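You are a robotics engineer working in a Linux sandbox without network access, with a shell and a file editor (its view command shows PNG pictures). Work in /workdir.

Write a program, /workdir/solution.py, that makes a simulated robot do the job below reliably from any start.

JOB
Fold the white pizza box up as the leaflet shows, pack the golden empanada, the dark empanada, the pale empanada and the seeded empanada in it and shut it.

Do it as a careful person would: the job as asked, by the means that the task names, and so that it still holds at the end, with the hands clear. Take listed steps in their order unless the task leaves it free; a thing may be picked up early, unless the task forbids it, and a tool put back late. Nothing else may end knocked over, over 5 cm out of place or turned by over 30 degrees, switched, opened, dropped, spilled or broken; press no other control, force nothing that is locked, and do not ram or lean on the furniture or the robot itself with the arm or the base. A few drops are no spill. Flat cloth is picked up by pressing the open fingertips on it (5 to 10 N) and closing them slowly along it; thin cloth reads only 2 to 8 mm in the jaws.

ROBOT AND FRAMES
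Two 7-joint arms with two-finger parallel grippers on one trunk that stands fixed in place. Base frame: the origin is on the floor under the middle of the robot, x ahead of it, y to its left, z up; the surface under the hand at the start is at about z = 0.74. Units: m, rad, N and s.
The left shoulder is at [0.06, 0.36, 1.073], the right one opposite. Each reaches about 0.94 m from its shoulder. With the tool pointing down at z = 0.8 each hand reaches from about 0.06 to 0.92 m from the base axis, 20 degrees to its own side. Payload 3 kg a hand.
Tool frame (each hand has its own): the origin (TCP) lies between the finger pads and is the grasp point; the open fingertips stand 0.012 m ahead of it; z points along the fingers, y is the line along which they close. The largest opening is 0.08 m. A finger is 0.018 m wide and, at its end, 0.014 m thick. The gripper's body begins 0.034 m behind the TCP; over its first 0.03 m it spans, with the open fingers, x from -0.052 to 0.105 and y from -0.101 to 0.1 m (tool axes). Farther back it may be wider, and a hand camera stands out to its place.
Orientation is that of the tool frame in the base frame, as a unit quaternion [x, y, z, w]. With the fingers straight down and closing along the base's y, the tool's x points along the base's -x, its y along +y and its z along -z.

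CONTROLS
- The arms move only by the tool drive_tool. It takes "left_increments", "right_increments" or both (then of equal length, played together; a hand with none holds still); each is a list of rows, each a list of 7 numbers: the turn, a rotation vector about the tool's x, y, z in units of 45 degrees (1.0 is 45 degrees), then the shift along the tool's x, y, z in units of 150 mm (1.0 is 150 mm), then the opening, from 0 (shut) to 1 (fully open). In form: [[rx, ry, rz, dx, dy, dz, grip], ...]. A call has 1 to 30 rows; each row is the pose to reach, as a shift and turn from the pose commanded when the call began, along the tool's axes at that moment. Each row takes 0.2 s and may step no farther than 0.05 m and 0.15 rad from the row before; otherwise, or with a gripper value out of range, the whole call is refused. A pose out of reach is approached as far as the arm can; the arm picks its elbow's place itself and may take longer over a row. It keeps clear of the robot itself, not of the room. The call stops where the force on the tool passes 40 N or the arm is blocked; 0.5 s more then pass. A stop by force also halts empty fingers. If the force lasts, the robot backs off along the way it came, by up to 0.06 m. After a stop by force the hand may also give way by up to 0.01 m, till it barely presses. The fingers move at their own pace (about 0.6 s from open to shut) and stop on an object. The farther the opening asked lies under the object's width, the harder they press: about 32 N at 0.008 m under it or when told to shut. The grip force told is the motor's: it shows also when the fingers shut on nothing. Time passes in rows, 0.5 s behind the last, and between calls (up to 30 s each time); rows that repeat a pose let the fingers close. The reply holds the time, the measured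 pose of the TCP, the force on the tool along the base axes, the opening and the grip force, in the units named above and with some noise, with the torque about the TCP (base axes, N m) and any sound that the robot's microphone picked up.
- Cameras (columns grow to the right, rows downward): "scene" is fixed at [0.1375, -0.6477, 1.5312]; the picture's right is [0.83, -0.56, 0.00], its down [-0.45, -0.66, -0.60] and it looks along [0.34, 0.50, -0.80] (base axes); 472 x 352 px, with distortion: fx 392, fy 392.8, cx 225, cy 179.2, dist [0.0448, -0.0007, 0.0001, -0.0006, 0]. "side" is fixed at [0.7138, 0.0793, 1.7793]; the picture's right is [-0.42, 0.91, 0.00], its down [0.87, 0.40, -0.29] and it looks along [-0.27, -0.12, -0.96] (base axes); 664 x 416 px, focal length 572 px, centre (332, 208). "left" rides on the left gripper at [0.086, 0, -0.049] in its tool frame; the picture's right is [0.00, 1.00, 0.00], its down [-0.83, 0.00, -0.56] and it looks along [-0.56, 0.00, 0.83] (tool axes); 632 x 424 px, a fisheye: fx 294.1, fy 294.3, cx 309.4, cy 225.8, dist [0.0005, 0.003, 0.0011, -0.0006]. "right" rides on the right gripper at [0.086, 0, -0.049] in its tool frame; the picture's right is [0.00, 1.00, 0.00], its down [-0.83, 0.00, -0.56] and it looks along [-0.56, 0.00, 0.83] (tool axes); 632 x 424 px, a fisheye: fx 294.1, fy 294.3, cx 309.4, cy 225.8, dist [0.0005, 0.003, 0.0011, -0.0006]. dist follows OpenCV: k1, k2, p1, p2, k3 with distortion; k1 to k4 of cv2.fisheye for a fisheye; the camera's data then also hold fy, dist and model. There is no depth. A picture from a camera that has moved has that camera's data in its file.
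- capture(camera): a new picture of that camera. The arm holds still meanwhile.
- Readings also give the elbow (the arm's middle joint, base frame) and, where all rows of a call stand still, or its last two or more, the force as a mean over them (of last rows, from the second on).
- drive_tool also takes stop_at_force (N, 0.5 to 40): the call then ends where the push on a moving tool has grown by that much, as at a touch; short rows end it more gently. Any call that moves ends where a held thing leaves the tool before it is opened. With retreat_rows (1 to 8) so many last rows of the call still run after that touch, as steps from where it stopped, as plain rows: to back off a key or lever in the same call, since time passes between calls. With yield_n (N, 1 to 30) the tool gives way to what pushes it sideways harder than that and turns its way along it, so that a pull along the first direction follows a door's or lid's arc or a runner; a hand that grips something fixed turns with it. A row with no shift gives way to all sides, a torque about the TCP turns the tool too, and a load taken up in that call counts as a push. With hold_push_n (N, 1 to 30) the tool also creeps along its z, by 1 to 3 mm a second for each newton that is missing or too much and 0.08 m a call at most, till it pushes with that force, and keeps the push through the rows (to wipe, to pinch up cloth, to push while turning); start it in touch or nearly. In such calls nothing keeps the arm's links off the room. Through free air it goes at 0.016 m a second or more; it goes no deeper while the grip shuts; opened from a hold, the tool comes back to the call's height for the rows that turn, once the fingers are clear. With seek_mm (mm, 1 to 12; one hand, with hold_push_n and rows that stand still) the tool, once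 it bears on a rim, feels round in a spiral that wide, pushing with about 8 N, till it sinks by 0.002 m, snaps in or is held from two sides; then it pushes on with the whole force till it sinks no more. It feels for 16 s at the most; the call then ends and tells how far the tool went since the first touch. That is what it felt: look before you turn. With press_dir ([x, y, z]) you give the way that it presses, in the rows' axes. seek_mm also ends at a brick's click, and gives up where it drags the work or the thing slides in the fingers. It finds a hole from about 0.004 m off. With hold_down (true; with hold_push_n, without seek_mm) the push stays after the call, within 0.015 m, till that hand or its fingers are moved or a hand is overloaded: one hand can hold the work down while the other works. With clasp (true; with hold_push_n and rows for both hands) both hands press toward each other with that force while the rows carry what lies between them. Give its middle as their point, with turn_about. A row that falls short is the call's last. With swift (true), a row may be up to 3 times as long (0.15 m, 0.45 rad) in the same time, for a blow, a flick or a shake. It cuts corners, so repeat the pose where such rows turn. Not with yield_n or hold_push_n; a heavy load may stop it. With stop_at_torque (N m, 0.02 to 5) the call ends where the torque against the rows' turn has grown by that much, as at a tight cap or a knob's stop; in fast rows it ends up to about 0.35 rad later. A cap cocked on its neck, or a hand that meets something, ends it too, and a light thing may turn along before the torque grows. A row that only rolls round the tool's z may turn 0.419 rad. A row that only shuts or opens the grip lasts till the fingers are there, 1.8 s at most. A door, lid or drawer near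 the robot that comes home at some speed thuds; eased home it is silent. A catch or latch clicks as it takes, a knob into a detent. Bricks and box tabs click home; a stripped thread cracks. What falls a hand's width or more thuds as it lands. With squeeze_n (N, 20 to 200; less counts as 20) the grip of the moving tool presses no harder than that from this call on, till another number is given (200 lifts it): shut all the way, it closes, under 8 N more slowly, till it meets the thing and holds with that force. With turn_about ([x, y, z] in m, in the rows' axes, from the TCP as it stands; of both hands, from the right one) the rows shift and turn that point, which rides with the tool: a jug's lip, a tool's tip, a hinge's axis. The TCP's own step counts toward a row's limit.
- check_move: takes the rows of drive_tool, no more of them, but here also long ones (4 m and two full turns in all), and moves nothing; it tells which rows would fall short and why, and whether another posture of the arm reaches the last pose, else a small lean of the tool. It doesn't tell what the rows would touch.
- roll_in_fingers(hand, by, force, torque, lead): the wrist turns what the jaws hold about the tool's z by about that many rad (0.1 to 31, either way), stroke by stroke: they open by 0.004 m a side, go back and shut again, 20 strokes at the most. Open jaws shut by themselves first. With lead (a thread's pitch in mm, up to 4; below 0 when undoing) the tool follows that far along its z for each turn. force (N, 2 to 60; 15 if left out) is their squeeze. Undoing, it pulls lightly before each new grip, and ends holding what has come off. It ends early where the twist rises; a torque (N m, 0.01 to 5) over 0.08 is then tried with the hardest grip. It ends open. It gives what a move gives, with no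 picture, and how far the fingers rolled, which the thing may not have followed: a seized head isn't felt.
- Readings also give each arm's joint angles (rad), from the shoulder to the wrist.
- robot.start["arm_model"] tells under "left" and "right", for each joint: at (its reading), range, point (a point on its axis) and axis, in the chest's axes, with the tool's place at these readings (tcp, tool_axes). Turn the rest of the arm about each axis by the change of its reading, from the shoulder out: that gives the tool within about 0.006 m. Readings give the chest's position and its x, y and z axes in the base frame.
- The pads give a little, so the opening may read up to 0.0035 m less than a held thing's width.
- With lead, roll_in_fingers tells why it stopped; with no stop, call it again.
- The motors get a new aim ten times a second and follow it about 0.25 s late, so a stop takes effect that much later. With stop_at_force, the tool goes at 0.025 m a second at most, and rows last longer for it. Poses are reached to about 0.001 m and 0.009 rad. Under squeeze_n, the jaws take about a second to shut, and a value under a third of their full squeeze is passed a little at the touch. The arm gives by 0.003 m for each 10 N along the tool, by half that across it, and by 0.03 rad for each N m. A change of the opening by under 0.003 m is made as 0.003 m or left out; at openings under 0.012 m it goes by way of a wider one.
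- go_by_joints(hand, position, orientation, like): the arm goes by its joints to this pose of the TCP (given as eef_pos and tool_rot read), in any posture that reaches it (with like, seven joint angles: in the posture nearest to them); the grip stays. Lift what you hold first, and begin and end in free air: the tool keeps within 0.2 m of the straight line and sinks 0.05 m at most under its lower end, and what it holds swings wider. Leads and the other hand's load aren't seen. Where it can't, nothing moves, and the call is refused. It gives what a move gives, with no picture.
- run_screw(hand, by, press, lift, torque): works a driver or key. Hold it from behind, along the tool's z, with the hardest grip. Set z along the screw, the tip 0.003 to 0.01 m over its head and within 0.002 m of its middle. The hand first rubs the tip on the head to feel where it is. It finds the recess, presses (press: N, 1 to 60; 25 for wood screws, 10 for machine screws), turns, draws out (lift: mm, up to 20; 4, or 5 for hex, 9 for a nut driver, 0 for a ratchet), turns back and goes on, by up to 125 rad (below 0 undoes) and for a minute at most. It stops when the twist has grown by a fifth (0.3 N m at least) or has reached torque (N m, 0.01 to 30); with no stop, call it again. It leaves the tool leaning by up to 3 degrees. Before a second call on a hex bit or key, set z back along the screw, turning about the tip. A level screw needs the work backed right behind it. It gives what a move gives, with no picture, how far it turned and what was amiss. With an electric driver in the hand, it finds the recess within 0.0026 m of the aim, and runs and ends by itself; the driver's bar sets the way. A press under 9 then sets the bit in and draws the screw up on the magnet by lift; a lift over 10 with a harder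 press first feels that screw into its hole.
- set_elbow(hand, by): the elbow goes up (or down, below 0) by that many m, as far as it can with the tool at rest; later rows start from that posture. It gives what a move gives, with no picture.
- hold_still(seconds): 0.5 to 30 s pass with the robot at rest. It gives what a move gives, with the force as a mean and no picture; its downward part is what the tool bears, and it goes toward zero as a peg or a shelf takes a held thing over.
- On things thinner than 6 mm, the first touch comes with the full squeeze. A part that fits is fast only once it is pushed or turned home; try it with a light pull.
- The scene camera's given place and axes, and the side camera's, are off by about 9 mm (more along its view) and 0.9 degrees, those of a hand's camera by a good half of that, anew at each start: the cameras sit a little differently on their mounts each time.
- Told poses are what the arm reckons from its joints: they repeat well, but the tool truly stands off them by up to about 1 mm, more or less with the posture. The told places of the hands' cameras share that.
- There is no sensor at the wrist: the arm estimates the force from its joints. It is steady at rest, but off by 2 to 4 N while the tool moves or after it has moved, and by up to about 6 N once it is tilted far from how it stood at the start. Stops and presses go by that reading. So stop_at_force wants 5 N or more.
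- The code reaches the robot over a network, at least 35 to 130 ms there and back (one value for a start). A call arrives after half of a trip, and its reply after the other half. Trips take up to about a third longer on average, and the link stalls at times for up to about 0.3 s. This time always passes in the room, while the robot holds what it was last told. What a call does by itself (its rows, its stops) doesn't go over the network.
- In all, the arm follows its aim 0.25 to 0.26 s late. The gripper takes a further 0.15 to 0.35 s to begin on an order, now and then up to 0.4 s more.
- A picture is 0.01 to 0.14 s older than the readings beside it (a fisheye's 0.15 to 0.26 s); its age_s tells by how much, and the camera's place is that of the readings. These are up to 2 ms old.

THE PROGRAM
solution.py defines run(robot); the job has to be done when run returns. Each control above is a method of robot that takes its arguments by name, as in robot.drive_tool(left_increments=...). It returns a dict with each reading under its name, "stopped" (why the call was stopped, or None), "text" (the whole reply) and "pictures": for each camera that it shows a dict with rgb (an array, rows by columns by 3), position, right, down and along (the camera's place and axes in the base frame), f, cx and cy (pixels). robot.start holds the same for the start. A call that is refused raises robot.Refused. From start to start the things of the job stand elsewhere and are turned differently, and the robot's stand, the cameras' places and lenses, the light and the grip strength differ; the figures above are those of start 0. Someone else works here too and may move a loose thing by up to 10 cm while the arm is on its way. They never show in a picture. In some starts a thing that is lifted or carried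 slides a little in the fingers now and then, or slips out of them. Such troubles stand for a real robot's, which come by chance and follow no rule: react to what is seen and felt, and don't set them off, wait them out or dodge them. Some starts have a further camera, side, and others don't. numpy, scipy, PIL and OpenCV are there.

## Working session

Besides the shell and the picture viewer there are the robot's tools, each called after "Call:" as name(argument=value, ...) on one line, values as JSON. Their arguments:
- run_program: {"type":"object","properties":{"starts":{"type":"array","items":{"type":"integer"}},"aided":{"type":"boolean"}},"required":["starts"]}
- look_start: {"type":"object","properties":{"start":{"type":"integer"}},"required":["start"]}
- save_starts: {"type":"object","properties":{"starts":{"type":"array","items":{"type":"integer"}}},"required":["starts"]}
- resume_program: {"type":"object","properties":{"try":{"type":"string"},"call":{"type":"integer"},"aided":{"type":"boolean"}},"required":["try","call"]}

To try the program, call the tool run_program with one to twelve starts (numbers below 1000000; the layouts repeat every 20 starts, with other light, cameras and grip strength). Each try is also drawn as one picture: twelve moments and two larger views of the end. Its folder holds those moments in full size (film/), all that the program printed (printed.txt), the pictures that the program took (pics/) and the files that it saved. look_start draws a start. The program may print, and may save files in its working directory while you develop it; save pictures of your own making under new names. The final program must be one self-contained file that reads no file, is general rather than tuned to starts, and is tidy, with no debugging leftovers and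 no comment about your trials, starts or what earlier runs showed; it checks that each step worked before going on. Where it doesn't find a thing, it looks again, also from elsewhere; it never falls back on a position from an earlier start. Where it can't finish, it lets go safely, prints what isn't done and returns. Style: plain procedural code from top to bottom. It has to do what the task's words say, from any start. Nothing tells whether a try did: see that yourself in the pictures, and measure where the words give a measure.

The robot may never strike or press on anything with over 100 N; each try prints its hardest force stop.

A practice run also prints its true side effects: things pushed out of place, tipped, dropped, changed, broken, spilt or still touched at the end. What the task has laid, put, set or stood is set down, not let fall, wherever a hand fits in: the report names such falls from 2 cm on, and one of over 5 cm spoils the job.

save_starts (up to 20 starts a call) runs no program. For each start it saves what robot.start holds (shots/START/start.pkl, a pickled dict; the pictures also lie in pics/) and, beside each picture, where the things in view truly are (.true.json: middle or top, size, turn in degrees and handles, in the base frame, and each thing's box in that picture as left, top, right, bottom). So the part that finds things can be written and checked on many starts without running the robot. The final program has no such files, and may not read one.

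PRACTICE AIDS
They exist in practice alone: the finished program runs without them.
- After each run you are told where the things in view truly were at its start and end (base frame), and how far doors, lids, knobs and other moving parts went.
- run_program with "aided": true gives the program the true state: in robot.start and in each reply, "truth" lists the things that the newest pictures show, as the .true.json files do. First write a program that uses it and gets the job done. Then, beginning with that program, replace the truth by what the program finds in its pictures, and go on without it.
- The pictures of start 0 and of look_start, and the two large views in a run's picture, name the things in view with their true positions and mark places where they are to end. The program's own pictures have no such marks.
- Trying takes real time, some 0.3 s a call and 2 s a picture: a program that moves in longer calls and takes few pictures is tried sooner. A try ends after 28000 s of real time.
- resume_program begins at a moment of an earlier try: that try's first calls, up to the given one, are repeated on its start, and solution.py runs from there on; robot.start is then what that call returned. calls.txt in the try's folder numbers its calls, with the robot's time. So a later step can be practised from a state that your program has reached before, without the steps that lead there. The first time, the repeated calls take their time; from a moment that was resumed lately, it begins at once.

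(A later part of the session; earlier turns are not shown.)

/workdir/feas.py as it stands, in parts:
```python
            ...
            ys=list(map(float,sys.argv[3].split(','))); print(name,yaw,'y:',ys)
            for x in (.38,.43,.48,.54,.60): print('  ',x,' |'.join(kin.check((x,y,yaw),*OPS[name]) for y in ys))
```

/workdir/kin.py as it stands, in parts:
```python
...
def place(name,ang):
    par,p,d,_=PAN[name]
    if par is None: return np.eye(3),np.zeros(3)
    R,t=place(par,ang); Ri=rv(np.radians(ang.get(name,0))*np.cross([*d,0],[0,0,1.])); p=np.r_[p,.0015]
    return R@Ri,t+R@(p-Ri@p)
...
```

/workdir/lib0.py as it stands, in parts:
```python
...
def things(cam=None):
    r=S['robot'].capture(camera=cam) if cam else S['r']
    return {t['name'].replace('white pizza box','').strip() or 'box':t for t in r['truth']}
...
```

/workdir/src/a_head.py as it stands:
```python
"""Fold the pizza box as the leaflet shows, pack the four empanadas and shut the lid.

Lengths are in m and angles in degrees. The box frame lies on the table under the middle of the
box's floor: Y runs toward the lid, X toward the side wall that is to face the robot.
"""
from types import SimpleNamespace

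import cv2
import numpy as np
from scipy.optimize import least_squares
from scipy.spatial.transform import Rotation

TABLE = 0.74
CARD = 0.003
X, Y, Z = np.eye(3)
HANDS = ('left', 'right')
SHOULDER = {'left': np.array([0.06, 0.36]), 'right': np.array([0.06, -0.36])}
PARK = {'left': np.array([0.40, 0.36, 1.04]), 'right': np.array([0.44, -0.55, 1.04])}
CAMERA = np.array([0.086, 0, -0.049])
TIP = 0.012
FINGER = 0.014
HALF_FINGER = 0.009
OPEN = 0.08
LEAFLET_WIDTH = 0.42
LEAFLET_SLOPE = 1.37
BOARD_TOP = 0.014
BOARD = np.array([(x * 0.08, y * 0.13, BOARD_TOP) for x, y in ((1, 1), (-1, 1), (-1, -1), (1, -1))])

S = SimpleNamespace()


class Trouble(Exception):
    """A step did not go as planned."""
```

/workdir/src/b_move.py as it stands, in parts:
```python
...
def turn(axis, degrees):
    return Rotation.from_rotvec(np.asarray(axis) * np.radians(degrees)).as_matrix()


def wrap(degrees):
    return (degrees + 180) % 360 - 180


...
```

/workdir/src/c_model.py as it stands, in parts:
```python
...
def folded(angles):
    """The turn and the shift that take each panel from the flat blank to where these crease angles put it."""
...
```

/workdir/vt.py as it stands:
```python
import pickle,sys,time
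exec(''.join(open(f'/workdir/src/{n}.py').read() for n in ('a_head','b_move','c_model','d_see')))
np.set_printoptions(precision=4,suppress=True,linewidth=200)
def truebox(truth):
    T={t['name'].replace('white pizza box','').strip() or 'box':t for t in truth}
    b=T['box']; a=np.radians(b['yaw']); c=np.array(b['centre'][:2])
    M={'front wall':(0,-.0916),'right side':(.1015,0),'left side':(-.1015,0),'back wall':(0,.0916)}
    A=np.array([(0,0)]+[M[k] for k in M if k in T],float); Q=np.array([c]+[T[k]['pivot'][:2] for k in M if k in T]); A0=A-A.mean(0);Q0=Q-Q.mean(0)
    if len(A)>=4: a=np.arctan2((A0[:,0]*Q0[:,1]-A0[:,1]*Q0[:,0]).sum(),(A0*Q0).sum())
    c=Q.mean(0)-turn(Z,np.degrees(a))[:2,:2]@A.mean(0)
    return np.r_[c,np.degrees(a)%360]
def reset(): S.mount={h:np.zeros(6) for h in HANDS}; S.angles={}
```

View /workdir/v/b.png

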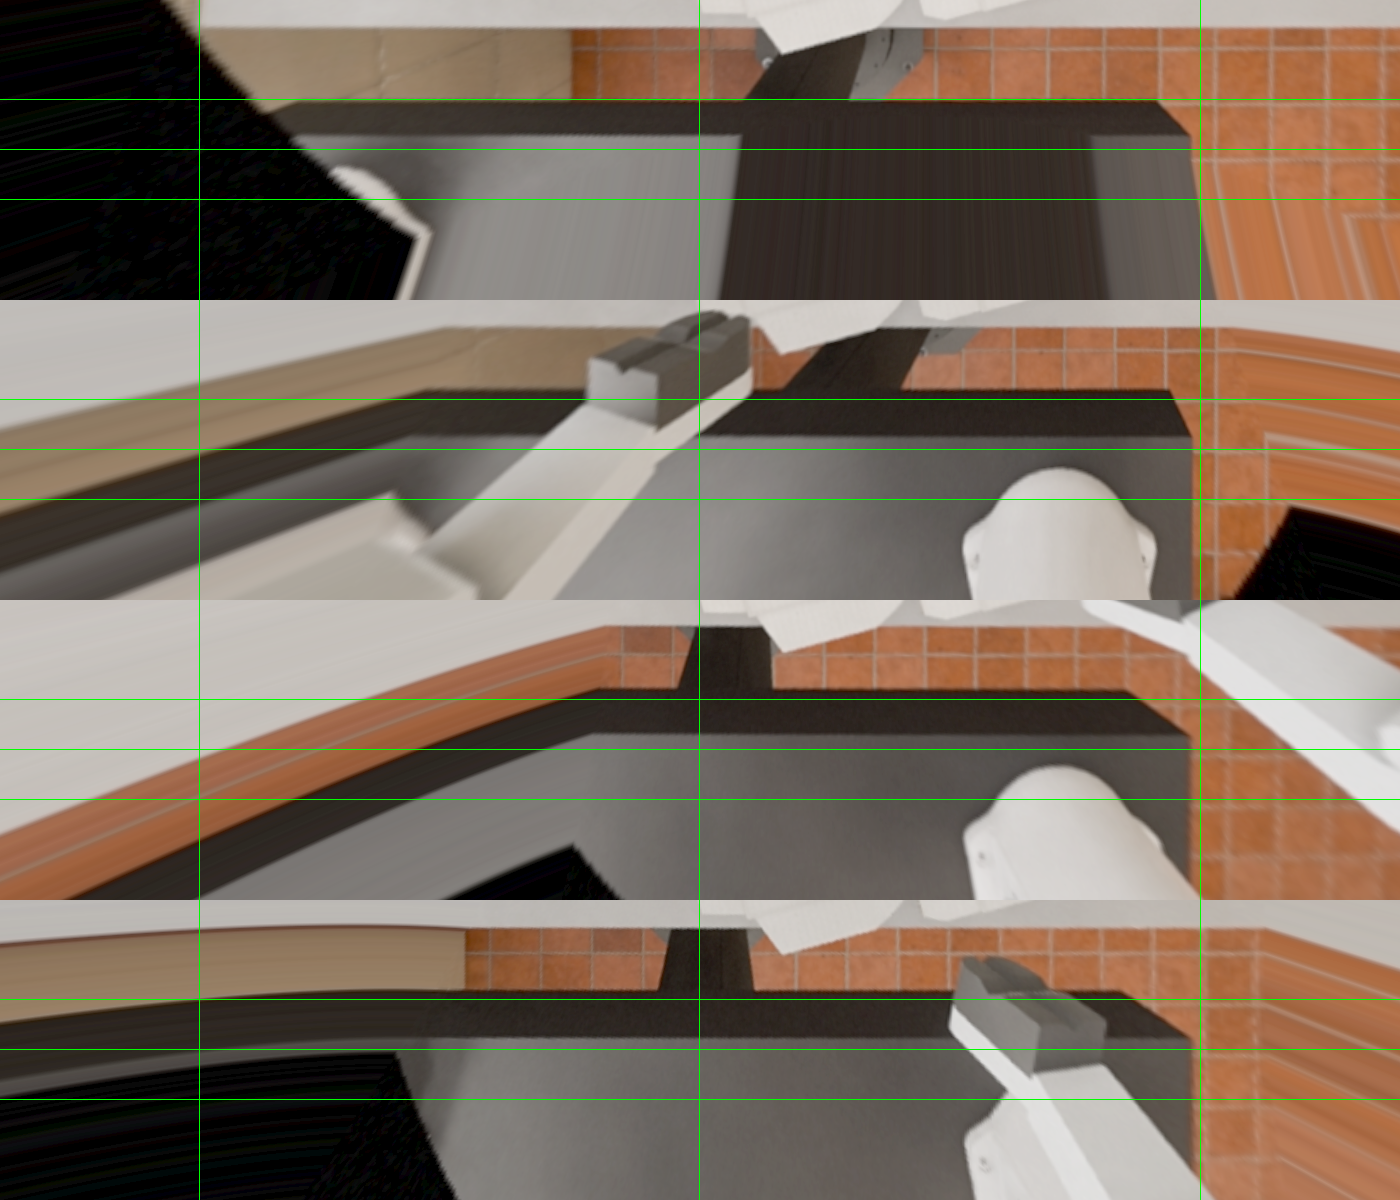

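```bash
cd /workdir && sed -i 's/for x in (.38,.43,.48,.54,.60)/for x in eval(sys.argv[4])/' feas.py && (timeout 500 python3 feas.py front,fearR,fearL 165,180,195 -.36,-.31,-.26,-.2 .42,.47,.53 > /tmp/f1.txt & timeout 500 python3 feas.py bearR,bearL 150,165,180,195 -.31,-.26,-.2,-.14 .42,.47,.53 > /tmp/f2.txt; wait); paste /tmp/f1.txt /tmp/f2.txt | expand -t 72
```

```text
front 165.0 y: [-0.36, -0.31, -0.26, -0.2]                              bearR 150.0 y: [-0.31, -0.26, -0.2, -0.14]
   0.42  42  95 0.48r4 | 42  95 0.41r4 | 42  95 0.37r4 | 42  92 0.35r4     0.42 310 -19!0.00r2 |110 -83!0.00r2 | 62  82!0.00r4 | 64  59!0.00r4
   0.47  42  95 0.58l2 | 42  95 0.53r4 | 42  95 0.50r4 | 42  92 0.48r4     0.47  84 101!0.00r4 | 84  93!0.00r4 | 60  31!0.00r7 | 62  20!0.00r7
   0.53  45  98!0.33l2 | 42  95 0.60l2 | 42  95 0.65r4 | 42  93 0.63r4     0.53  84 107 0.11r4 | 84 107 0.13r4 | 84 107 0.18r4 | 60 -10!0.00r7
front 180.0 y: [-0.36, -0.31, -0.26, -0.2]                              bearR 165.0 y: [-0.31, -0.26, -0.2, -0.14]
   0.42  42  95 0.62l6 | 42  95 0.55r4 | 42  95 0.49l6 | 42  95 0.45l6     0.42  84  56 0.00r4 | 84  46 0.04r4 | 84  58 0.05r4 | 84  92 0.00r4
   0.47  42  95 0.65l2 | 42  95 0.67l6 | 42  95 0.62l6 | 42  95 0.60l6     0.47  84 105 0.00r4 | 84  99!0.00r4 | 84 105 0.03r4 | 84 107 0.09r4
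   0.53  42  95 0.46l2 | 42  95 0.67l2 | 42  95 0.78l6 | 42  95 0.78l6     0.53  84 107 0.17r4 | 84 107 0.16r4 | 84 107 0.18r4 | 84 107 0.24r4
front 195.0 y: [-0.36, -0.31, -0.26, -0.2]                              bearR 180.0 y: [-0.31, -0.26, -0.2, -0.14]
   0.42  42  95 0.43l6 | 42  95 0.35l6 | 42  95 0.28l6 | 42  95 0.21l6     0.42  84 103!0.00r4 | 84 107!0.00r4 | 84 107!0.00r4 | 84  99!0.00r4
   0.47  42  95 0.51l6 | 42  95 0.43l6 | 42  95 0.37l6 | 42  95 0.31l6     0.47  84 107 0.10r4 | 84 107 0.08r4 | 84 107 0.08r4 | 84 107 0.11r4
   0.53  42  95 0.54l2 | 42  95 0.55l6 | 42  95 0.49l6 | 42  95 0.43l6     0.53  84 107 0.28r4 | 84 107 0.25r4 | 84 107 0.25r4 | 84 107 0.28r4
fearR 165.0 y: [-0.36, -0.31, -0.26, -0.2]                              bearR 195.0 y: [-0.31, -0.26, -0.2, -0.14]
   0.42  38 100 0.46r4 | 38  98 0.39r4 | 38  93 0.34r4 | 38  84 0.31r4     0.42  84 107 0.09r4 | 84 107 0.05r4 | 84 107 0.04r4 | 84 107 0.06r4
   0.47  38 100 0.41l7 | 38  99 0.42l7 | 38  93 0.42l7 | 38  84 0.41l7     0.47  84 107 0.21r4 | 84 107 0.20r4 | 84 107 0.18r4 | 84 107 0.20r4
   0.53  38 100 0.31l7 | 38 100 0.33l7 | 38  96 0.33l7 | 38  86 0.32l7     0.53  84 107 0.38r4 | 84 107 0.38r4 | 84 107 0.36r4 | 84 107 0.38r4
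fearR 180.0 y: [-0.36, -0.31, -0.26, -0.2]                              bearL 150.0 y: [-0.31, -0.26, -0.2, -0.14]
   0.42  38 100 0.61r4 | 38 100 0.54r4 | 38 100 0.48r4 | 38  95 0.44r4     0.42  57  80 0.27r4 | 57  80 0.24r4 | 57  80 0.24r4 | 57  80 0.26r4
   0.47  38 100 0.68l7 | 38 100 0.67r4 | 38 100 0.61r4 | 38  98 0.58r4     0.47  57  80 0.41r4 | 57  80 0.39r4 | 57  80 0.38r4 | 57  80 0.41r4
   0.53  38 100 0.58l7 | 38 100 0.59l7 | 38 100 0.60l7 | 38 100 0.58l7     0.53  57  80 0.56l2 | 57  80 0.57r4 | 57  80 0.57r4 | 57  80 0.48r7
fearR 195.0 y: [-0.36, -0.31, -0.26, -0.2]                              bearL 165.0 y: [-0.31, -0.26, -0.2, -0.14]
   0.42  38  69 0.72l2 | 38  92 0.69r4 | 38 100 0.64r4 | 38 100 0.60r4     0.42  57  80 0.35r4 | 57  80 0.34r4 | 57  80 0.34r4 | 57  80 0.36r4
   0.47  38 100 0.64l2 | 38 100 0.80l2 | 38 100 0.79r4 | 38 100 0.75r4     0.47  57  80 0.50r4 | 57  80 0.49r4 | 57  80 0.49r4 | 57  80 0.52r4
   0.53  38 100 0.49l2 | 38 100 0.71l2 | 38 100 0.84l2 | 38 100 0.86l7     0.53  57  80 0.68l2 | 57  80 0.69r4 | 57  80 0.69r4 | 57  80 0.69r7
fearL 165.0 y: [-0.36, -0.31, -0.26, -0.2]                              bearL 180.0 y: [-0.31, -0.26, -0.2, -0.14]
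   0.42  49 110!0.30l7 | 38  98 0.39l7 | 38  92 0.34r4 | 38  84 0.31r4     0.42  57  80 0.41r4 | 57  80 0.41r4 | 57  80 0.43r4 | 57  80 0.47l6
   0.47  62 120!0.25l2 | 42 105!0.11l4 | 38  93 0.46r4 | 38  83 0.43r4     0.47  57  80 0.57r4 | 57  80 0.57r4 | 57  80 0.59r4 | 57  80 0.57l6
   0.53  83 139!0.20l4 | 58 116!0.23l2 | 39  99!0.26l2 | 38  84 0.59l7     0.53  57  80 0.76l2 | 57  80 0.77r4 | 57  80 0.73l6 | 57  80 0.69l6
fearL 180.0 y: [-0.36, -0.31, -0.26, -0.2]                              bearL 195.0 y: [-0.31, -0.26, -0.2, -0.14]
   0.42  38 100 0.09l7 | 38 100 0.20l7 | 38 100 0.26l7 | 38  95 0.32l7     0.42  57  80 0.47r4 | 57  80 0.40l6 | 57  80 0.31l6 | 57  80 0.24l6
   0.47  54 116!0.11l7 | 38 100 0.20l7 | 38 100 0.27l7 | 38  98 0.35l7     0.47  57  80 0.57l6 | 57  80 0.49l6 | 57  80 0.41l6 | 57  80 0.35l6
   0.53  78 136!0.16l7 | 51 113!0.20l7 | 38 100 0.28l7 | 38 100 0.37l7     0.53  57  80 0.67l6 | 57  80 0.60l6 | 57  80 0.53l6 | 57  80 0.48l6
fearL 195.0 y: [-0.36, -0.31, -0.26, -0.2]                              
   0.42  38 100!0.00l7 | 38 100 0.01l7 | 38 100 0.10l7 | 38 100 0.18l7  
   0.47  40 102!0.00l7 | 38 100 0.01l7 | 38 100 0.11l7 | 38 100 0.19l7  
   0.53  67 125!0.00l7 | 38 101!0.00l7 | 38 100 0.11l7 | 38 100 0.20l7  
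```

```bash
cd /workdir && cat > src/e_plan.py <<'E'


# ---------------------------------------------------------------- where to work

def stage(low, best, high, hands, borne):
    """Where the arms can do a step (x, y, yaw), how far the hands stick out, and what the table has to bear."""
    return SimpleNamespace(low=np.array(low), best=np.array(best), high=np.array(high),
                           hands=np.array(hands, float), borne=np.array([(*point, 0) for point in borne]))


STAGES = {
    'walls': stage((0.42, -0.31, 135), (0.49, -0.22, 150), (0.60, -0.10, 160),
                   [(-0.27, 0, 0), (-0.315, -0.03, 0.047), (-0.315, 0.03, 0.047), (0.27, 0, 0)],
                   [(0.145, 0), (0.04, 0.12)]),
    'ears': stage((0.49, -0.29, 175), (0.52, -0.22, 182), (0.56, -0.12, 190),
                  [(-0.21, -0.13, 0.07), (-0.21, 0.13, 0.07), (0, -0.24, 0.06)],
                  [(0.1, -0.09), (0.1, 0.09)]),
    'front': stage((0.42, -0.37, 165), (0.49, -0.27, 180), (0.56, -0.15, 190),
                   [(0, -0.28, 0), (-0.03, -0.34, 0.04), (0.03, -0.34, 0.04)],
                   [(0.07, -0.09), (0.07, 0.09), (0, -0.2)]),
    'wings': stage((0.47, -0.19, 138), (0.54, -0.08, 152), (0.62, 0.02, 162),
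                   [(-0.26, 0.215, 0), (-0.305, 0.185, 0.047), (-0.305, 0.245, 0.047), (0.265, 0.215, 0)],
                   [(0.135, 0.215)]),
    'lid': stage((0.44, -0.17, 178), (0.50, -0.08, 184), (0.56, 0.0, 192),
                 [(0, 0.48, 0), (-0.21, 0.26, 0.06), (0, -0.215, 0.045), (0, -0.2, 0.06)],
                 [(0.1, -0.09), (0.1, 0.09), (0.04, 0.35)])}


def in_frame(points, place):
    return (points - [place[0], place[1], 0]) @ turn(Z, place[2])


def cramp(xs, ys, yaw, points, borne):
    """For each x and y of the box: how far its points lack room, and how far the borne ones lack the table."""
    origins = np.stack(np.meshgrid(xs, ys, [0], indexing='ij'), -1)
    points, borne = origins + points @ turn(Z, yaw).T, origins + borne @ turn(Z, yaw).T
    u, v, z = np.moveaxis(in_frame(points, S.leaflet), -1, 0)
    leaflet = np.maximum((z - u * LEAFLET_SLOPE) / np.hypot(1, LEAFLET_SLOPE), np.abs(v) - LEAFLET_WIDTH / 2)
    u, v, z = np.moveaxis(in_frame(points, S.board), -1, 0)
    board = np.maximum(np.maximum(np.abs(u) - BOARD[0, 0], np.abs(v) - BOARD[0, 1]), z - 0.035)
    stand = np.maximum(points[..., 0] - STAND_EDGE, z - 0.02)
    return sum(weight * np.maximum(ROOM - room.min(-1), 0) for weight, room in (
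        (3, leaflet), (2, board), (1, stand), (1, borne[..., 0] - S.table_edge)))


def card_points():
    places = folded(S.angles)
    return np.array([places[name][0] @ point + places[name][1] for name, panel in PANELS.items()
                     for point in (*panel.outline, *EDGES[1][EDGES[0] == name][::2])])


def place_for(step):
    """The place where the box should lie for a step; its own, where that does as well."""
    points = np.vstack([card_points(), step.hands])
    xs, ys, yaws = (np.arange(low, high + 1e-6, pace) for low, high, pace in zip(step.low, step.high, (0.005, 0.01, 2)))
    lack = np.dstack([cramp(xs, ys, yaw, points, step.borne) for yaw in yaws])
    places = np.stack(np.meshgrid(xs, ys, yaws, indexing='ij'), -1)
    best = np.argmin(300 * lack + (((places - step.best) / (step.high - step.low)) ** 2).sum(-1))
    here = np.array([*S.box[:2], S.box[2] % 360])
    slack = np.array([0.008, 0.01, 2.5])
    if (np.all((here > step.low - slack) & (here < step.high + slack))
            and cramp(here[:1], here[1:2], here[2], points, step.borne).item() < lack.flat[best] + 0.012):
        return None
    return places.reshape(-1, 3)[best]


def way_to(goal):
    """Places from here to the goal that keep the card off the other things."""
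    points, borne = card_points(), np.array([(0.0, 0, 0)])
    change = np.array([*(goal - S.box)[:2], wrap(goal[2] - S.box[2])])
    count = int(max(np.linalg.norm(change[:2]) / 0.03, abs(change[2]) / 7.5)) + 1
    detours = np.arange(-0.12, 0.121, 0.004)
    way = [S.box.copy()]
    for k in range(1, count):
        x, y, yaw = S.box + change * k / count
        cost = cramp(x + detours, y + detours, yaw, points, borne) + 4 * (detours[:, None] ** 2 + detours ** 2) ** 1.5
        cost += ((x + detours[:, None] - way[-1][0]) ** 2 + (y + detours - way[-1][1]) ** 2) * 2
        row, column = np.unravel_index(cost.argmin(), cost.shape)
        way.append(np.array([x + detours[row], y + detours[column], yaw]))
    return np.array(way + [S.box + change])
E
python3 - <<'E'
s=open('/workdir/src/a_head.py').read()
s=s.replace("LEAFLET_WIDTH =","STAND_EDGE = 0.163\nROOM = 0.02\nLEAFLET_WIDTH =")
open('/workdir/src/a_head.py','w').write(s)
s=open('/workdir/vt.py').read()
s=s.replace("'d_see')","'d_see','e_plan')")
open('/workdir/vt.py','w').write(s)
E
cat > /tmp/t.py <<'E'
exec(open('/workdir/vt.py').read())
L=pickle.load(open('lay.pkl','rb'))
W={'near wall':88,'far wall':88}; E={f'{s} {e} ear':88 for s in SIDES for e in ENDS}; F=dict(front=90,top=90,inner=90)
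AN={'walls':{}, 'ears':W,'front':{**W,**E},'wings':{**W,**E,**F},'lid':{**W,**E,**F,'near wing':90,'far wing':90}}
res={}
for s,l in L.items():
    S.box=l['box'].copy(); S.leaflet=l['leaflet']; S.board=l['board']; S.table_edge=l['edge']; line=f'{s:2d}'; res[s]={}
    for n,st in STAGES.items():
        S.angles=AN[n]; g=place_for(st); m=0
        if g is not None:
            w=way_to(g); m=max(cramp(p[:1],p[1:2],p[2],card_points(),np.zeros((1,3))).item() for p in w[1:]); S.box=g
            if s==5 and n=='walls': W5=w
        c=cramp(S.box[:1],S.box[1:2],S.box[2],np.vstack([card_points(),st.hands]),st.borne).item(); res[s][n]=S.box.copy()
        line+=f" |{'=' if g is None else ' '}{S.box[0]:.3f} {S.box[1]:5.2f} {S.box[2]:.0f} {c*1000:2.0f} {m*1000:2.0f}"
    print(line)
print(W5.T); pickle.dump(res,open('/tmp/res.pkl','wb'))
E
time python3 /tmp/t.py
```

```text
 0 | 0.490 -0.24 149  0  0 | 0.520 -0.22 181  0  0 | 0.490 -0.27 179  0  0 | 0.540 -0.08 152  0  0 | 0.485 -0.10 184  0  0
 1 | 0.470 -0.27 147  0  0 | 0.505 -0.22 179  0  0 | 0.505 -0.30 179  0  0 | 0.530 -0.10 152  0  0 | 0.510 -0.16 182  0  0
 2 | 0.490 -0.25 149  0  0 | 0.520 -0.22 181  0  0 | 0.490 -0.27 179  0  0 | 0.540 -0.08 152  0  0 | 0.505 -0.13 184  0  0
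 3 | 0.475 -0.22 149  0  0 | 0.520 -0.22 181  0  0 |=0.520 -0.22 181  0  0 | 0.555 -0.08 152  0  0 | 0.500 -0.08 184  0  0
 4 | 0.490 -0.22 149  0  0 | 0.520 -0.22 181  0  0 |=0.520 -0.22 181  0  0 | 0.540 -0.08 152  0  0 | 0.500 -0.08 184  0  0
 5 | 0.465 -0.22 149  0 38 | 0.520 -0.22 181  0  0 | 0.490 -0.27 179  0  0 | 0.540 -0.08 152  0  0 | 0.500 -0.08 184  0  0
 6 | 0.475 -0.25 149  0  0 | 0.520 -0.26 181  0  0 |=0.520 -0.26 181  0  0 | 0.540 -0.08 152  0  0 | 0.485 -0.12 182  0  0
 7 | 0.490 -0.22 149  0  0 | 0.520 -0.22 181  0  0 |=0.520 -0.22 181  0  0 | 0.540 -0.08 152  0  0 | 0.495 -0.09 184  0  0
 8 | 0.525 -0.22 149  0  0 | 0.520 -0.22 181  0  0 |=0.520 -0.22 181  0  0 | 0.615 -0.08 156  0  0 | 0.510 -0.08 184  0  0
 9 | 0.490 -0.22 149  0  0 | 0.520 -0.22 181  0  0 | 0.475 -0.27 181  0  0 | 0.555 -0.11 156  0  0 | 0.500 -0.09 184  0  0
10 | 0.490 -0.30 143  0  0 | 0.520 -0.22 181  0  0 | 0.480 -0.27 183  0  0 | 0.575 -0.15 150  0  0 | 0.490 -0.09 184  0  0
11 | 0.480 -0.22 149  0  0 | 0.525 -0.24 181  0  0 | 0.475 -0.30 181  0  0 | 0.550 -0.12 152  0  0 | 0.460 -0.12 184  0  0
12 | 0.420 -0.31 135 75 38 | 0.490 -0.25 175 46 21 | 0.455 -0.35 183  0  0 | 0.525 -0.19 142  0  0 | 0.445 -0.13 182 20 16
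13 | 0.470 -0.22 149  0  0 | 0.520 -0.22 181  0  0 | 0.490 -0.27 179  0  0 | 0.540 -0.08 152  0  0 | 0.500 -0.13 184  0  0
14 | 0.450 -0.20 151  0  0 | 0.520 -0.22 181  0  0 | 0.500 -0.32 179  0  0 | 0.530 -0.11 152  0  0 | 0.440 -0.17 190  0  0
15 | 0.470 -0.22 149  0  0 | 0.505 -0.25 183  0  0 | 0.490 -0.32 179  0  0 | 0.520 -0.13 154  0  0 | 0.440 -0.14 190  0  0
16 |=0.476 -0.25 154  0  0 | 0.520 -0.22 181  0  0 | 0.490 -0.27 179  0  0 | 0.540 -0.08 152  0  0 | 0.500 -0.08 184  0  0
17 | 0.485 -0.22 149  0  0 | 0.520 -0.22 181  0  0 |=0.520 -0.22 181  4  0 | 0.540 -0.08 152  0  0 | 0.500 -0.08 184  0  0
18 | 0.515 -0.22 149  0  0 | 0.520 -0.22 181  0  0 |=0.520 -0.22 181  0  0 | 0.605 -0.08 156  0  0 | 0.500 -0.08 184  0  0
19 | 0.420 -0.23 139 39 39 | 0.495 -0.22 179  0  0 | 0.485 -0.36 179  0  0 | 0.530 -0.15 144  0  0 | 0.480 -0.10 182 20 12
[[  0.459    0.4593   0.4597   0.472    0.4963   0.5047   0.501    0.4973   0.4937   0.49     0.5183   0.5147   0.503    0.4953   0.4997   0.504    0.5003   0.4967   0.465 ]
 [ -0.329   -0.3269  -0.3249  -0.3228  -0.3208  -0.3187  -0.3167  -0.3146  -0.3126  -0.3065  -0.3084  -0.3104  -0.3003  -0.2943  -0.2882  -0.2902  -0.2801  -0.2741  -0.22  ]
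 [ 15.      22.4444  29.8889  37.3333  44.7778  52.2222  59.6667  67.1111  74.5556  82.      89.4444  96.8889 104.3333 111.7778 119.2222 126.6667 134.1111 141.5556 149.    ]]
real	0m17.814s
user	0m13.738s
sys	0m2.497s
```

```bash
cd /workdir && ls runs/046_start18 runs/033_start18 | head -30; cat exp.py; cat runs/046_start18/printed.txt | tail -70 | cut -c1-210
```

```text
runs/033_start18:
calls.txt
film
film.png
pics
printed.txt
solution.py

runs/046_start18:
calls.txt
film
film.png
pics
printed.txt
solution.py
def run(robot):
  try:
    init(robot)
    setbox(things('side'))
    up('left',0.1); up('right',0.03); R=O(0); free('right',at((-0.1,0.41,0.12),R),R,1); setbox()
    RH=O(-90,22); oh=(0.009,0,0.012)
    free('left',at((0,0.185,0.1),RH,oh),RH,0); press('left',(0,0.185,0.003),RH,oh,26)
    free('right',at((0,0.41,0.1),R),R,1)
    fold('right','left',(0,0.3155),(0,1),0.0435,R,143)
    up('left',0.1); setbox(things('side'))
    raise_lid(); setbox(things('side')); free('right',at((0,0.36,0.25),O(90)),O(90))
    pack('pale empanada',-0.042,0.036,0); pack('golden empanada',0.042,0.036,1); pack('seeded empanada',-0.042,-0.031,0); pack('dark empanada',0.042,-0.031,1)
    setbox(things('side'))
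    sweep_in()
    for a,b in ((10,60),(60,100),(100,120),(120,135),(135,148)):
        if sweep(a,b)['stopped']: raise SystemExit
    RH=O(-90,42); oh=(-0.009,0,0.012)
    shift('left',(0,-0.005,0.008)); sync('left'); free('left',at((0,-0.105,0.076),RH,oh)); show('',cam='side')
    sweep(148,162); goto('left',at((0,-0.077,0.076),RH,oh),step=0.006); show('guide')
    sweep(162,168,3); shift('left',(0,-0.05,0)); shift('left',(0,-0.05,0.06)); show('in')
    for a,b in ((168,174),(174,178),(178,181),(181,183),(183,185)):
        r=sweep(a,b,3)
        if r['stopped']: break
    wait(8); show('held',hands=('right',))
    for k in range(3): shift('right',(0,0,0.012)); show('up',hands=('right',))
  except SystemExit: pass
top 2.9 tip [ -0.2 356.9   2. ] d 3.8 k 0 pre LS=89 RS=89 LB=87 RB=85 I=97 LW=88 RW=88 box[-1  1  2] y167 t0 L[ -1.2 194.7   6.2]f[  8 -12  26] R[  0.1 410.8   4.2]f[ 0 14 -1]
65 LS=89 RS=89 LB=87 RB=85 I=97 LW=88 RW=88 Fl=68 box[-1  1  2] y167 t0 L[ -1.3 194.7   6.2]f[  8 -12  25] R[ -0.3 384.8  42.3]f[0 9 5]
120 LS=89 RS=89 LB=87 RB=85 I=97 LW=88 RW=88 Fl=122 box[-2  1  2] y167 t0 L[ -1.6 194.9   6.2]f[  7 -11  25] R[ -0.8 351.9  34.4]f[1 4 5]
143 LS=89 RS=89 LB=87 RB=85 I=97 LW=88 RW=88 Fl=144 box[-2  1  2] y167 t0 L[ -1.6 195.    6.2]f[  7 -11  25] R[ -0.8 341.6  25.6]f[-2  3  4]
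held LS=89 RS=89 LB=87 RB=85 I=97 LW=88 RW=88 Fl=145 box[-2  2  2] y167 t0 L[ -1.6 195.1   6.2]f[  7 -11  25] R[ -0.8 341.6  25.5]f[-3  3  3]
rel LS=89 RS=89 LB=87 RB=85 I=97 LW=88 RW=88 Fl=86 box[-2  3  2] y167 t0 
0.0029 19.9
24 LS=89 RS=89 LF=91 RF=90 F=90 T=82 I=97 Lid=8 LW=90 Fl=86 box[-1  0  5] y167 t2 L[ -1.2 -82.1  57.3]f[ 5 -2 18] R[-97.7 236.7  87.8]f[-3  5 -2]
44 LS=89 RS=89 LF=91 RF=90 F=90 T=82 I=97 Lid=10 LW=90 Fl=86 box[-1  0  4] y167 t1 L[ -1.5 -81.5  57.3]f[ 3 -2 18] R[-97.4 195.7 130.8]f[-2  3 -1]
64 LS=89 RS=89 LF=90 RF=90 F=90 T=82 I=97 Lid=7 LW=90 Fl=86 box[-1  0  2] y167 t1 L[ -1.4 -81.2  57.3]f[ 3 -2 18] R[-97.3 143.4 156.5]f[-1  2 -1]
back LS=89 RS=89 LF=90 RF=90 F=90 T=82 I=97 Lid=6 LW=90 Fl=86 box[-1  0  2] y166 t0 L[ -1.7 -81.1  57.3]f[ 2 -2 18] R[-96.3 205.5 120.5]f[ 0 -4 -1]
rel LS=89 RS=89 LF=90 RF=90 F=90 T=82 I=97 Lid=-2 LW=88 Fl=86 box[0 0 1] y167 t0 L[ -0.1 -81.6 149.3]f[ 0 -1  0] R[-96.7 176.6 220.1]f[ 0  0 -1]
pale empanada 0.0473 2.8 [ 0.3 -0.4 -0.1] (array([-0.042,  0.037,  0.016]), 167.0, 0)
 LS=89 RS=89 LF=90 LB=86 RB=87 F=90 T=82 I=97 Bk=19 Fl=86 box[0 1 1] y167 t0 
golden empanada 0.0473 3.8 [-0.  -0.8 -0.3] (array([0.043, 0.037, 0.016]), -14.0, 0)
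 LS=89 RS=89 RF=90 LB=86 RB=87 F=90 T=82 I=97 Bk=19 Fl=86 box[0 1 1] y167 t0 
seeded empanada 0.0473 4.5 [ 0.2  0.5 -0.5] (array([-0.042, -0.032,  0.016]), 167.0, 0)
 LS=89 RS=89 LF=90 RF=90 LB=86 F=90 T=82 I=97 Bk=19 Fl=86 box[ 0 -1  1] y167 t0 
dark empanada 0.0471 3.9 [-0.1 -0.2  0.2] (array([ 0.042, -0.032,  0.016]), -13.0, 0)
 LS=89 RS=89 LF=90 RF=90 RB=87 F=90 T=82 I=97 Bk=19 Fl=86 box[ 0 -1  1] y167 t0 
t60 LS=89 LF=90 RF=90 F=90 T=82 I=97 Lid=7 LW=88 RW=88 Fl=86 box[0 0 1] y167 t0 L[ -1.  -86.6  58.5]f[ 1 -2 15] R[ -0.2 203.  174.4]f[2 2 0]
t100 LS=89 LF=90 RF=90 F=90 T=82 I=97 Lid=10 LW=88 RW=88 Fl=86 box[0 0 2] y167 t0 L[ -1.  -86.6  58.4]f[ 1 -1 15] R[  0.2  72.2 200.1]f[0 2 1]
t120 LS=89 LF=90 RF=90 F=90 T=82 I=97 Lid=30 LW=88 RW=88 Fl=86 box[0 0 1] y167 t0 L[ -1.  -86.6  58.4]f[ 1 -1 15] R[ -0.5  34.9 159.6]f[1 3 2]
t135 LF=90 RF=90 F=90 T=82 I=97 Bk=90 Lid=45 LW=88 RW=88 Fl=86 box[0 0 1] y167 t0 L[ -1.  -86.6  58.5]f[ 1 -2 16] R[ -0.3  21.6 124.8]f[0 2 3]
t148 LF=90 RF=90 F=90 T=82 I=97 Bk=90 Lid=58 LW=88 RW=88 Fl=86 box[0 0 1] y167 t0 L[ -1.1 -86.6  58.5]f[ 1 -2 16] R[ -0.8   0.9 108.8]f[1 2 1]
 LF=90 RF=90 F=90 T=82 I=97 Bk=90 Lid=58 LW=88 RW=88 Fl=86 box[0 0 1] y167 t0 L[  -0.2 -111.4   70.5]f[ 0 -1  0] R[ -1.    1.2 108.5]f[1 1 1]
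t162 LF=90 RF=90 F=90 T=82 I=97 Bk=90 Lid=71 LW=88 RW=88 Fl=86 box[  1 -13   1] y167 t0 L[  -0.1 -111.5   70.4]f[ 1 -1  0] R[ -0.8 -21.3  90.1]f[0 1 3]
guide LF=90 RF=90 F=90 T=82 I=97 Bk=89 Lid=72 LW=88 RW=88 Fl=123 box[ -1 -12   1] y167 t0 L[ -0.8 -84.   70.4]f[ 0 -3  0] R[ -1.3 -20.8  90.4]f[-1  2  5]
t168 LF=90 RF=90 F=90 T=82 I=97 Bk=89 Lid=78 LW=88 RW=88 Fl=138 box[ -1 -12   1] y167 t0 L[ -0.3 -84.9  69.6]f[ 0 -5 -1] R[ -1.2 -23.3  80.4]f[1 2 8]
in LS=89 RS=89 F=90 T=82 I=97 Bk=90 Lid=78 LW=88 RW=88 Fl=96 box[ -1 -12   1] y167 t0 L[   0.5 -182.6  130.3]f[ 0 -1 -1] R[ -0.7 -24.2  79. ]f[1 2 2]
t174 LS=89 RS=89 F=90 T=82 I=97 Bk=90 Lid=84 LW=88 RW=88 Fl=94 box[ -1 -12   1] y167 t0 L[   0.1 -183.8  130.4]f[ 1 -1  0] R[ -0.7 -26.5  66.6]f[1 0 5]
t178 LS=89 RS=89 F=90 T=82 I=97 Bk=90 Lid=89 LW=88 RW=88 Fl=91 box[ -1 -12   1] y167 t0 L[   0.2 -183.8  130.4]f[ 0 -1  1] R[ -1.  -27.3  58.8]f[0 2 1]
t181 LS=89 RS=89 F=90 T=82 I=97 Bk=90 Lid=92 LW=88 RW=88 Fl=88 box[ -1 -12   1] y167 t0 L[   0.2 -183.8  130.3]f[ 0 -1  1] R[ -0.9 -27.4  53.5]f[0 1 4]
t183 LS=89 RS=89 F=90 T=82 I=97 Bk=90 Lid=92 LW=88 RW=88 Fl=88 box[ -1 -12   1] y167 t0 L[   0.3 -183.8  130.4]f[ 0 -1  1] R[ -0.9 -27.3  53.3]f[ 2  1 12]
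t185 LS=89 RS=89 F=90 T=82 I=97 Bk=90 Lid=92 LW=88 RW=88 Fl=89 box[ -1 -12   1] y167 t0 L[   0.5 -183.8  130.5]f[ 0 -1  1] R[ -1.  -27.3  53.2]f[ 4  3 21]
held LS=90 RS=90 F=90 T=82 I=97 Bk=90 Lid=92 LW=88 RW=88 Fl=89 box[ -1 -12   1] y167 t0 R[ -1.  -27.5  53.2]f[ 3  3 21]
up LS=90 RS=90 F=90 T=82 I=97 Bk=90 Lid=92 LW=88 RW=88 Fl=88 box[ -1 -12   1] y167 t0 R[ -0.8 -26.9  56.8]f[ 0  1 -2]
up LS=90 RS=90 F=90 T=82 I=97 Bk=90 Lid=92 LW=88 RW=88 Fl=88 box[ -1 -12   1] y167 t0 R[ -0.6 -26.7  69.1]f[ 0 -1 -1]
up LS=90 RS=90 F=90 T=82 I=97 Bk=90 Lid=92 LW=88 RW=88 Fl=88 box[ -1 -12   1] y167 t0 R[ -0.6 -26.8  81.5]f[-2  0 -1]
```

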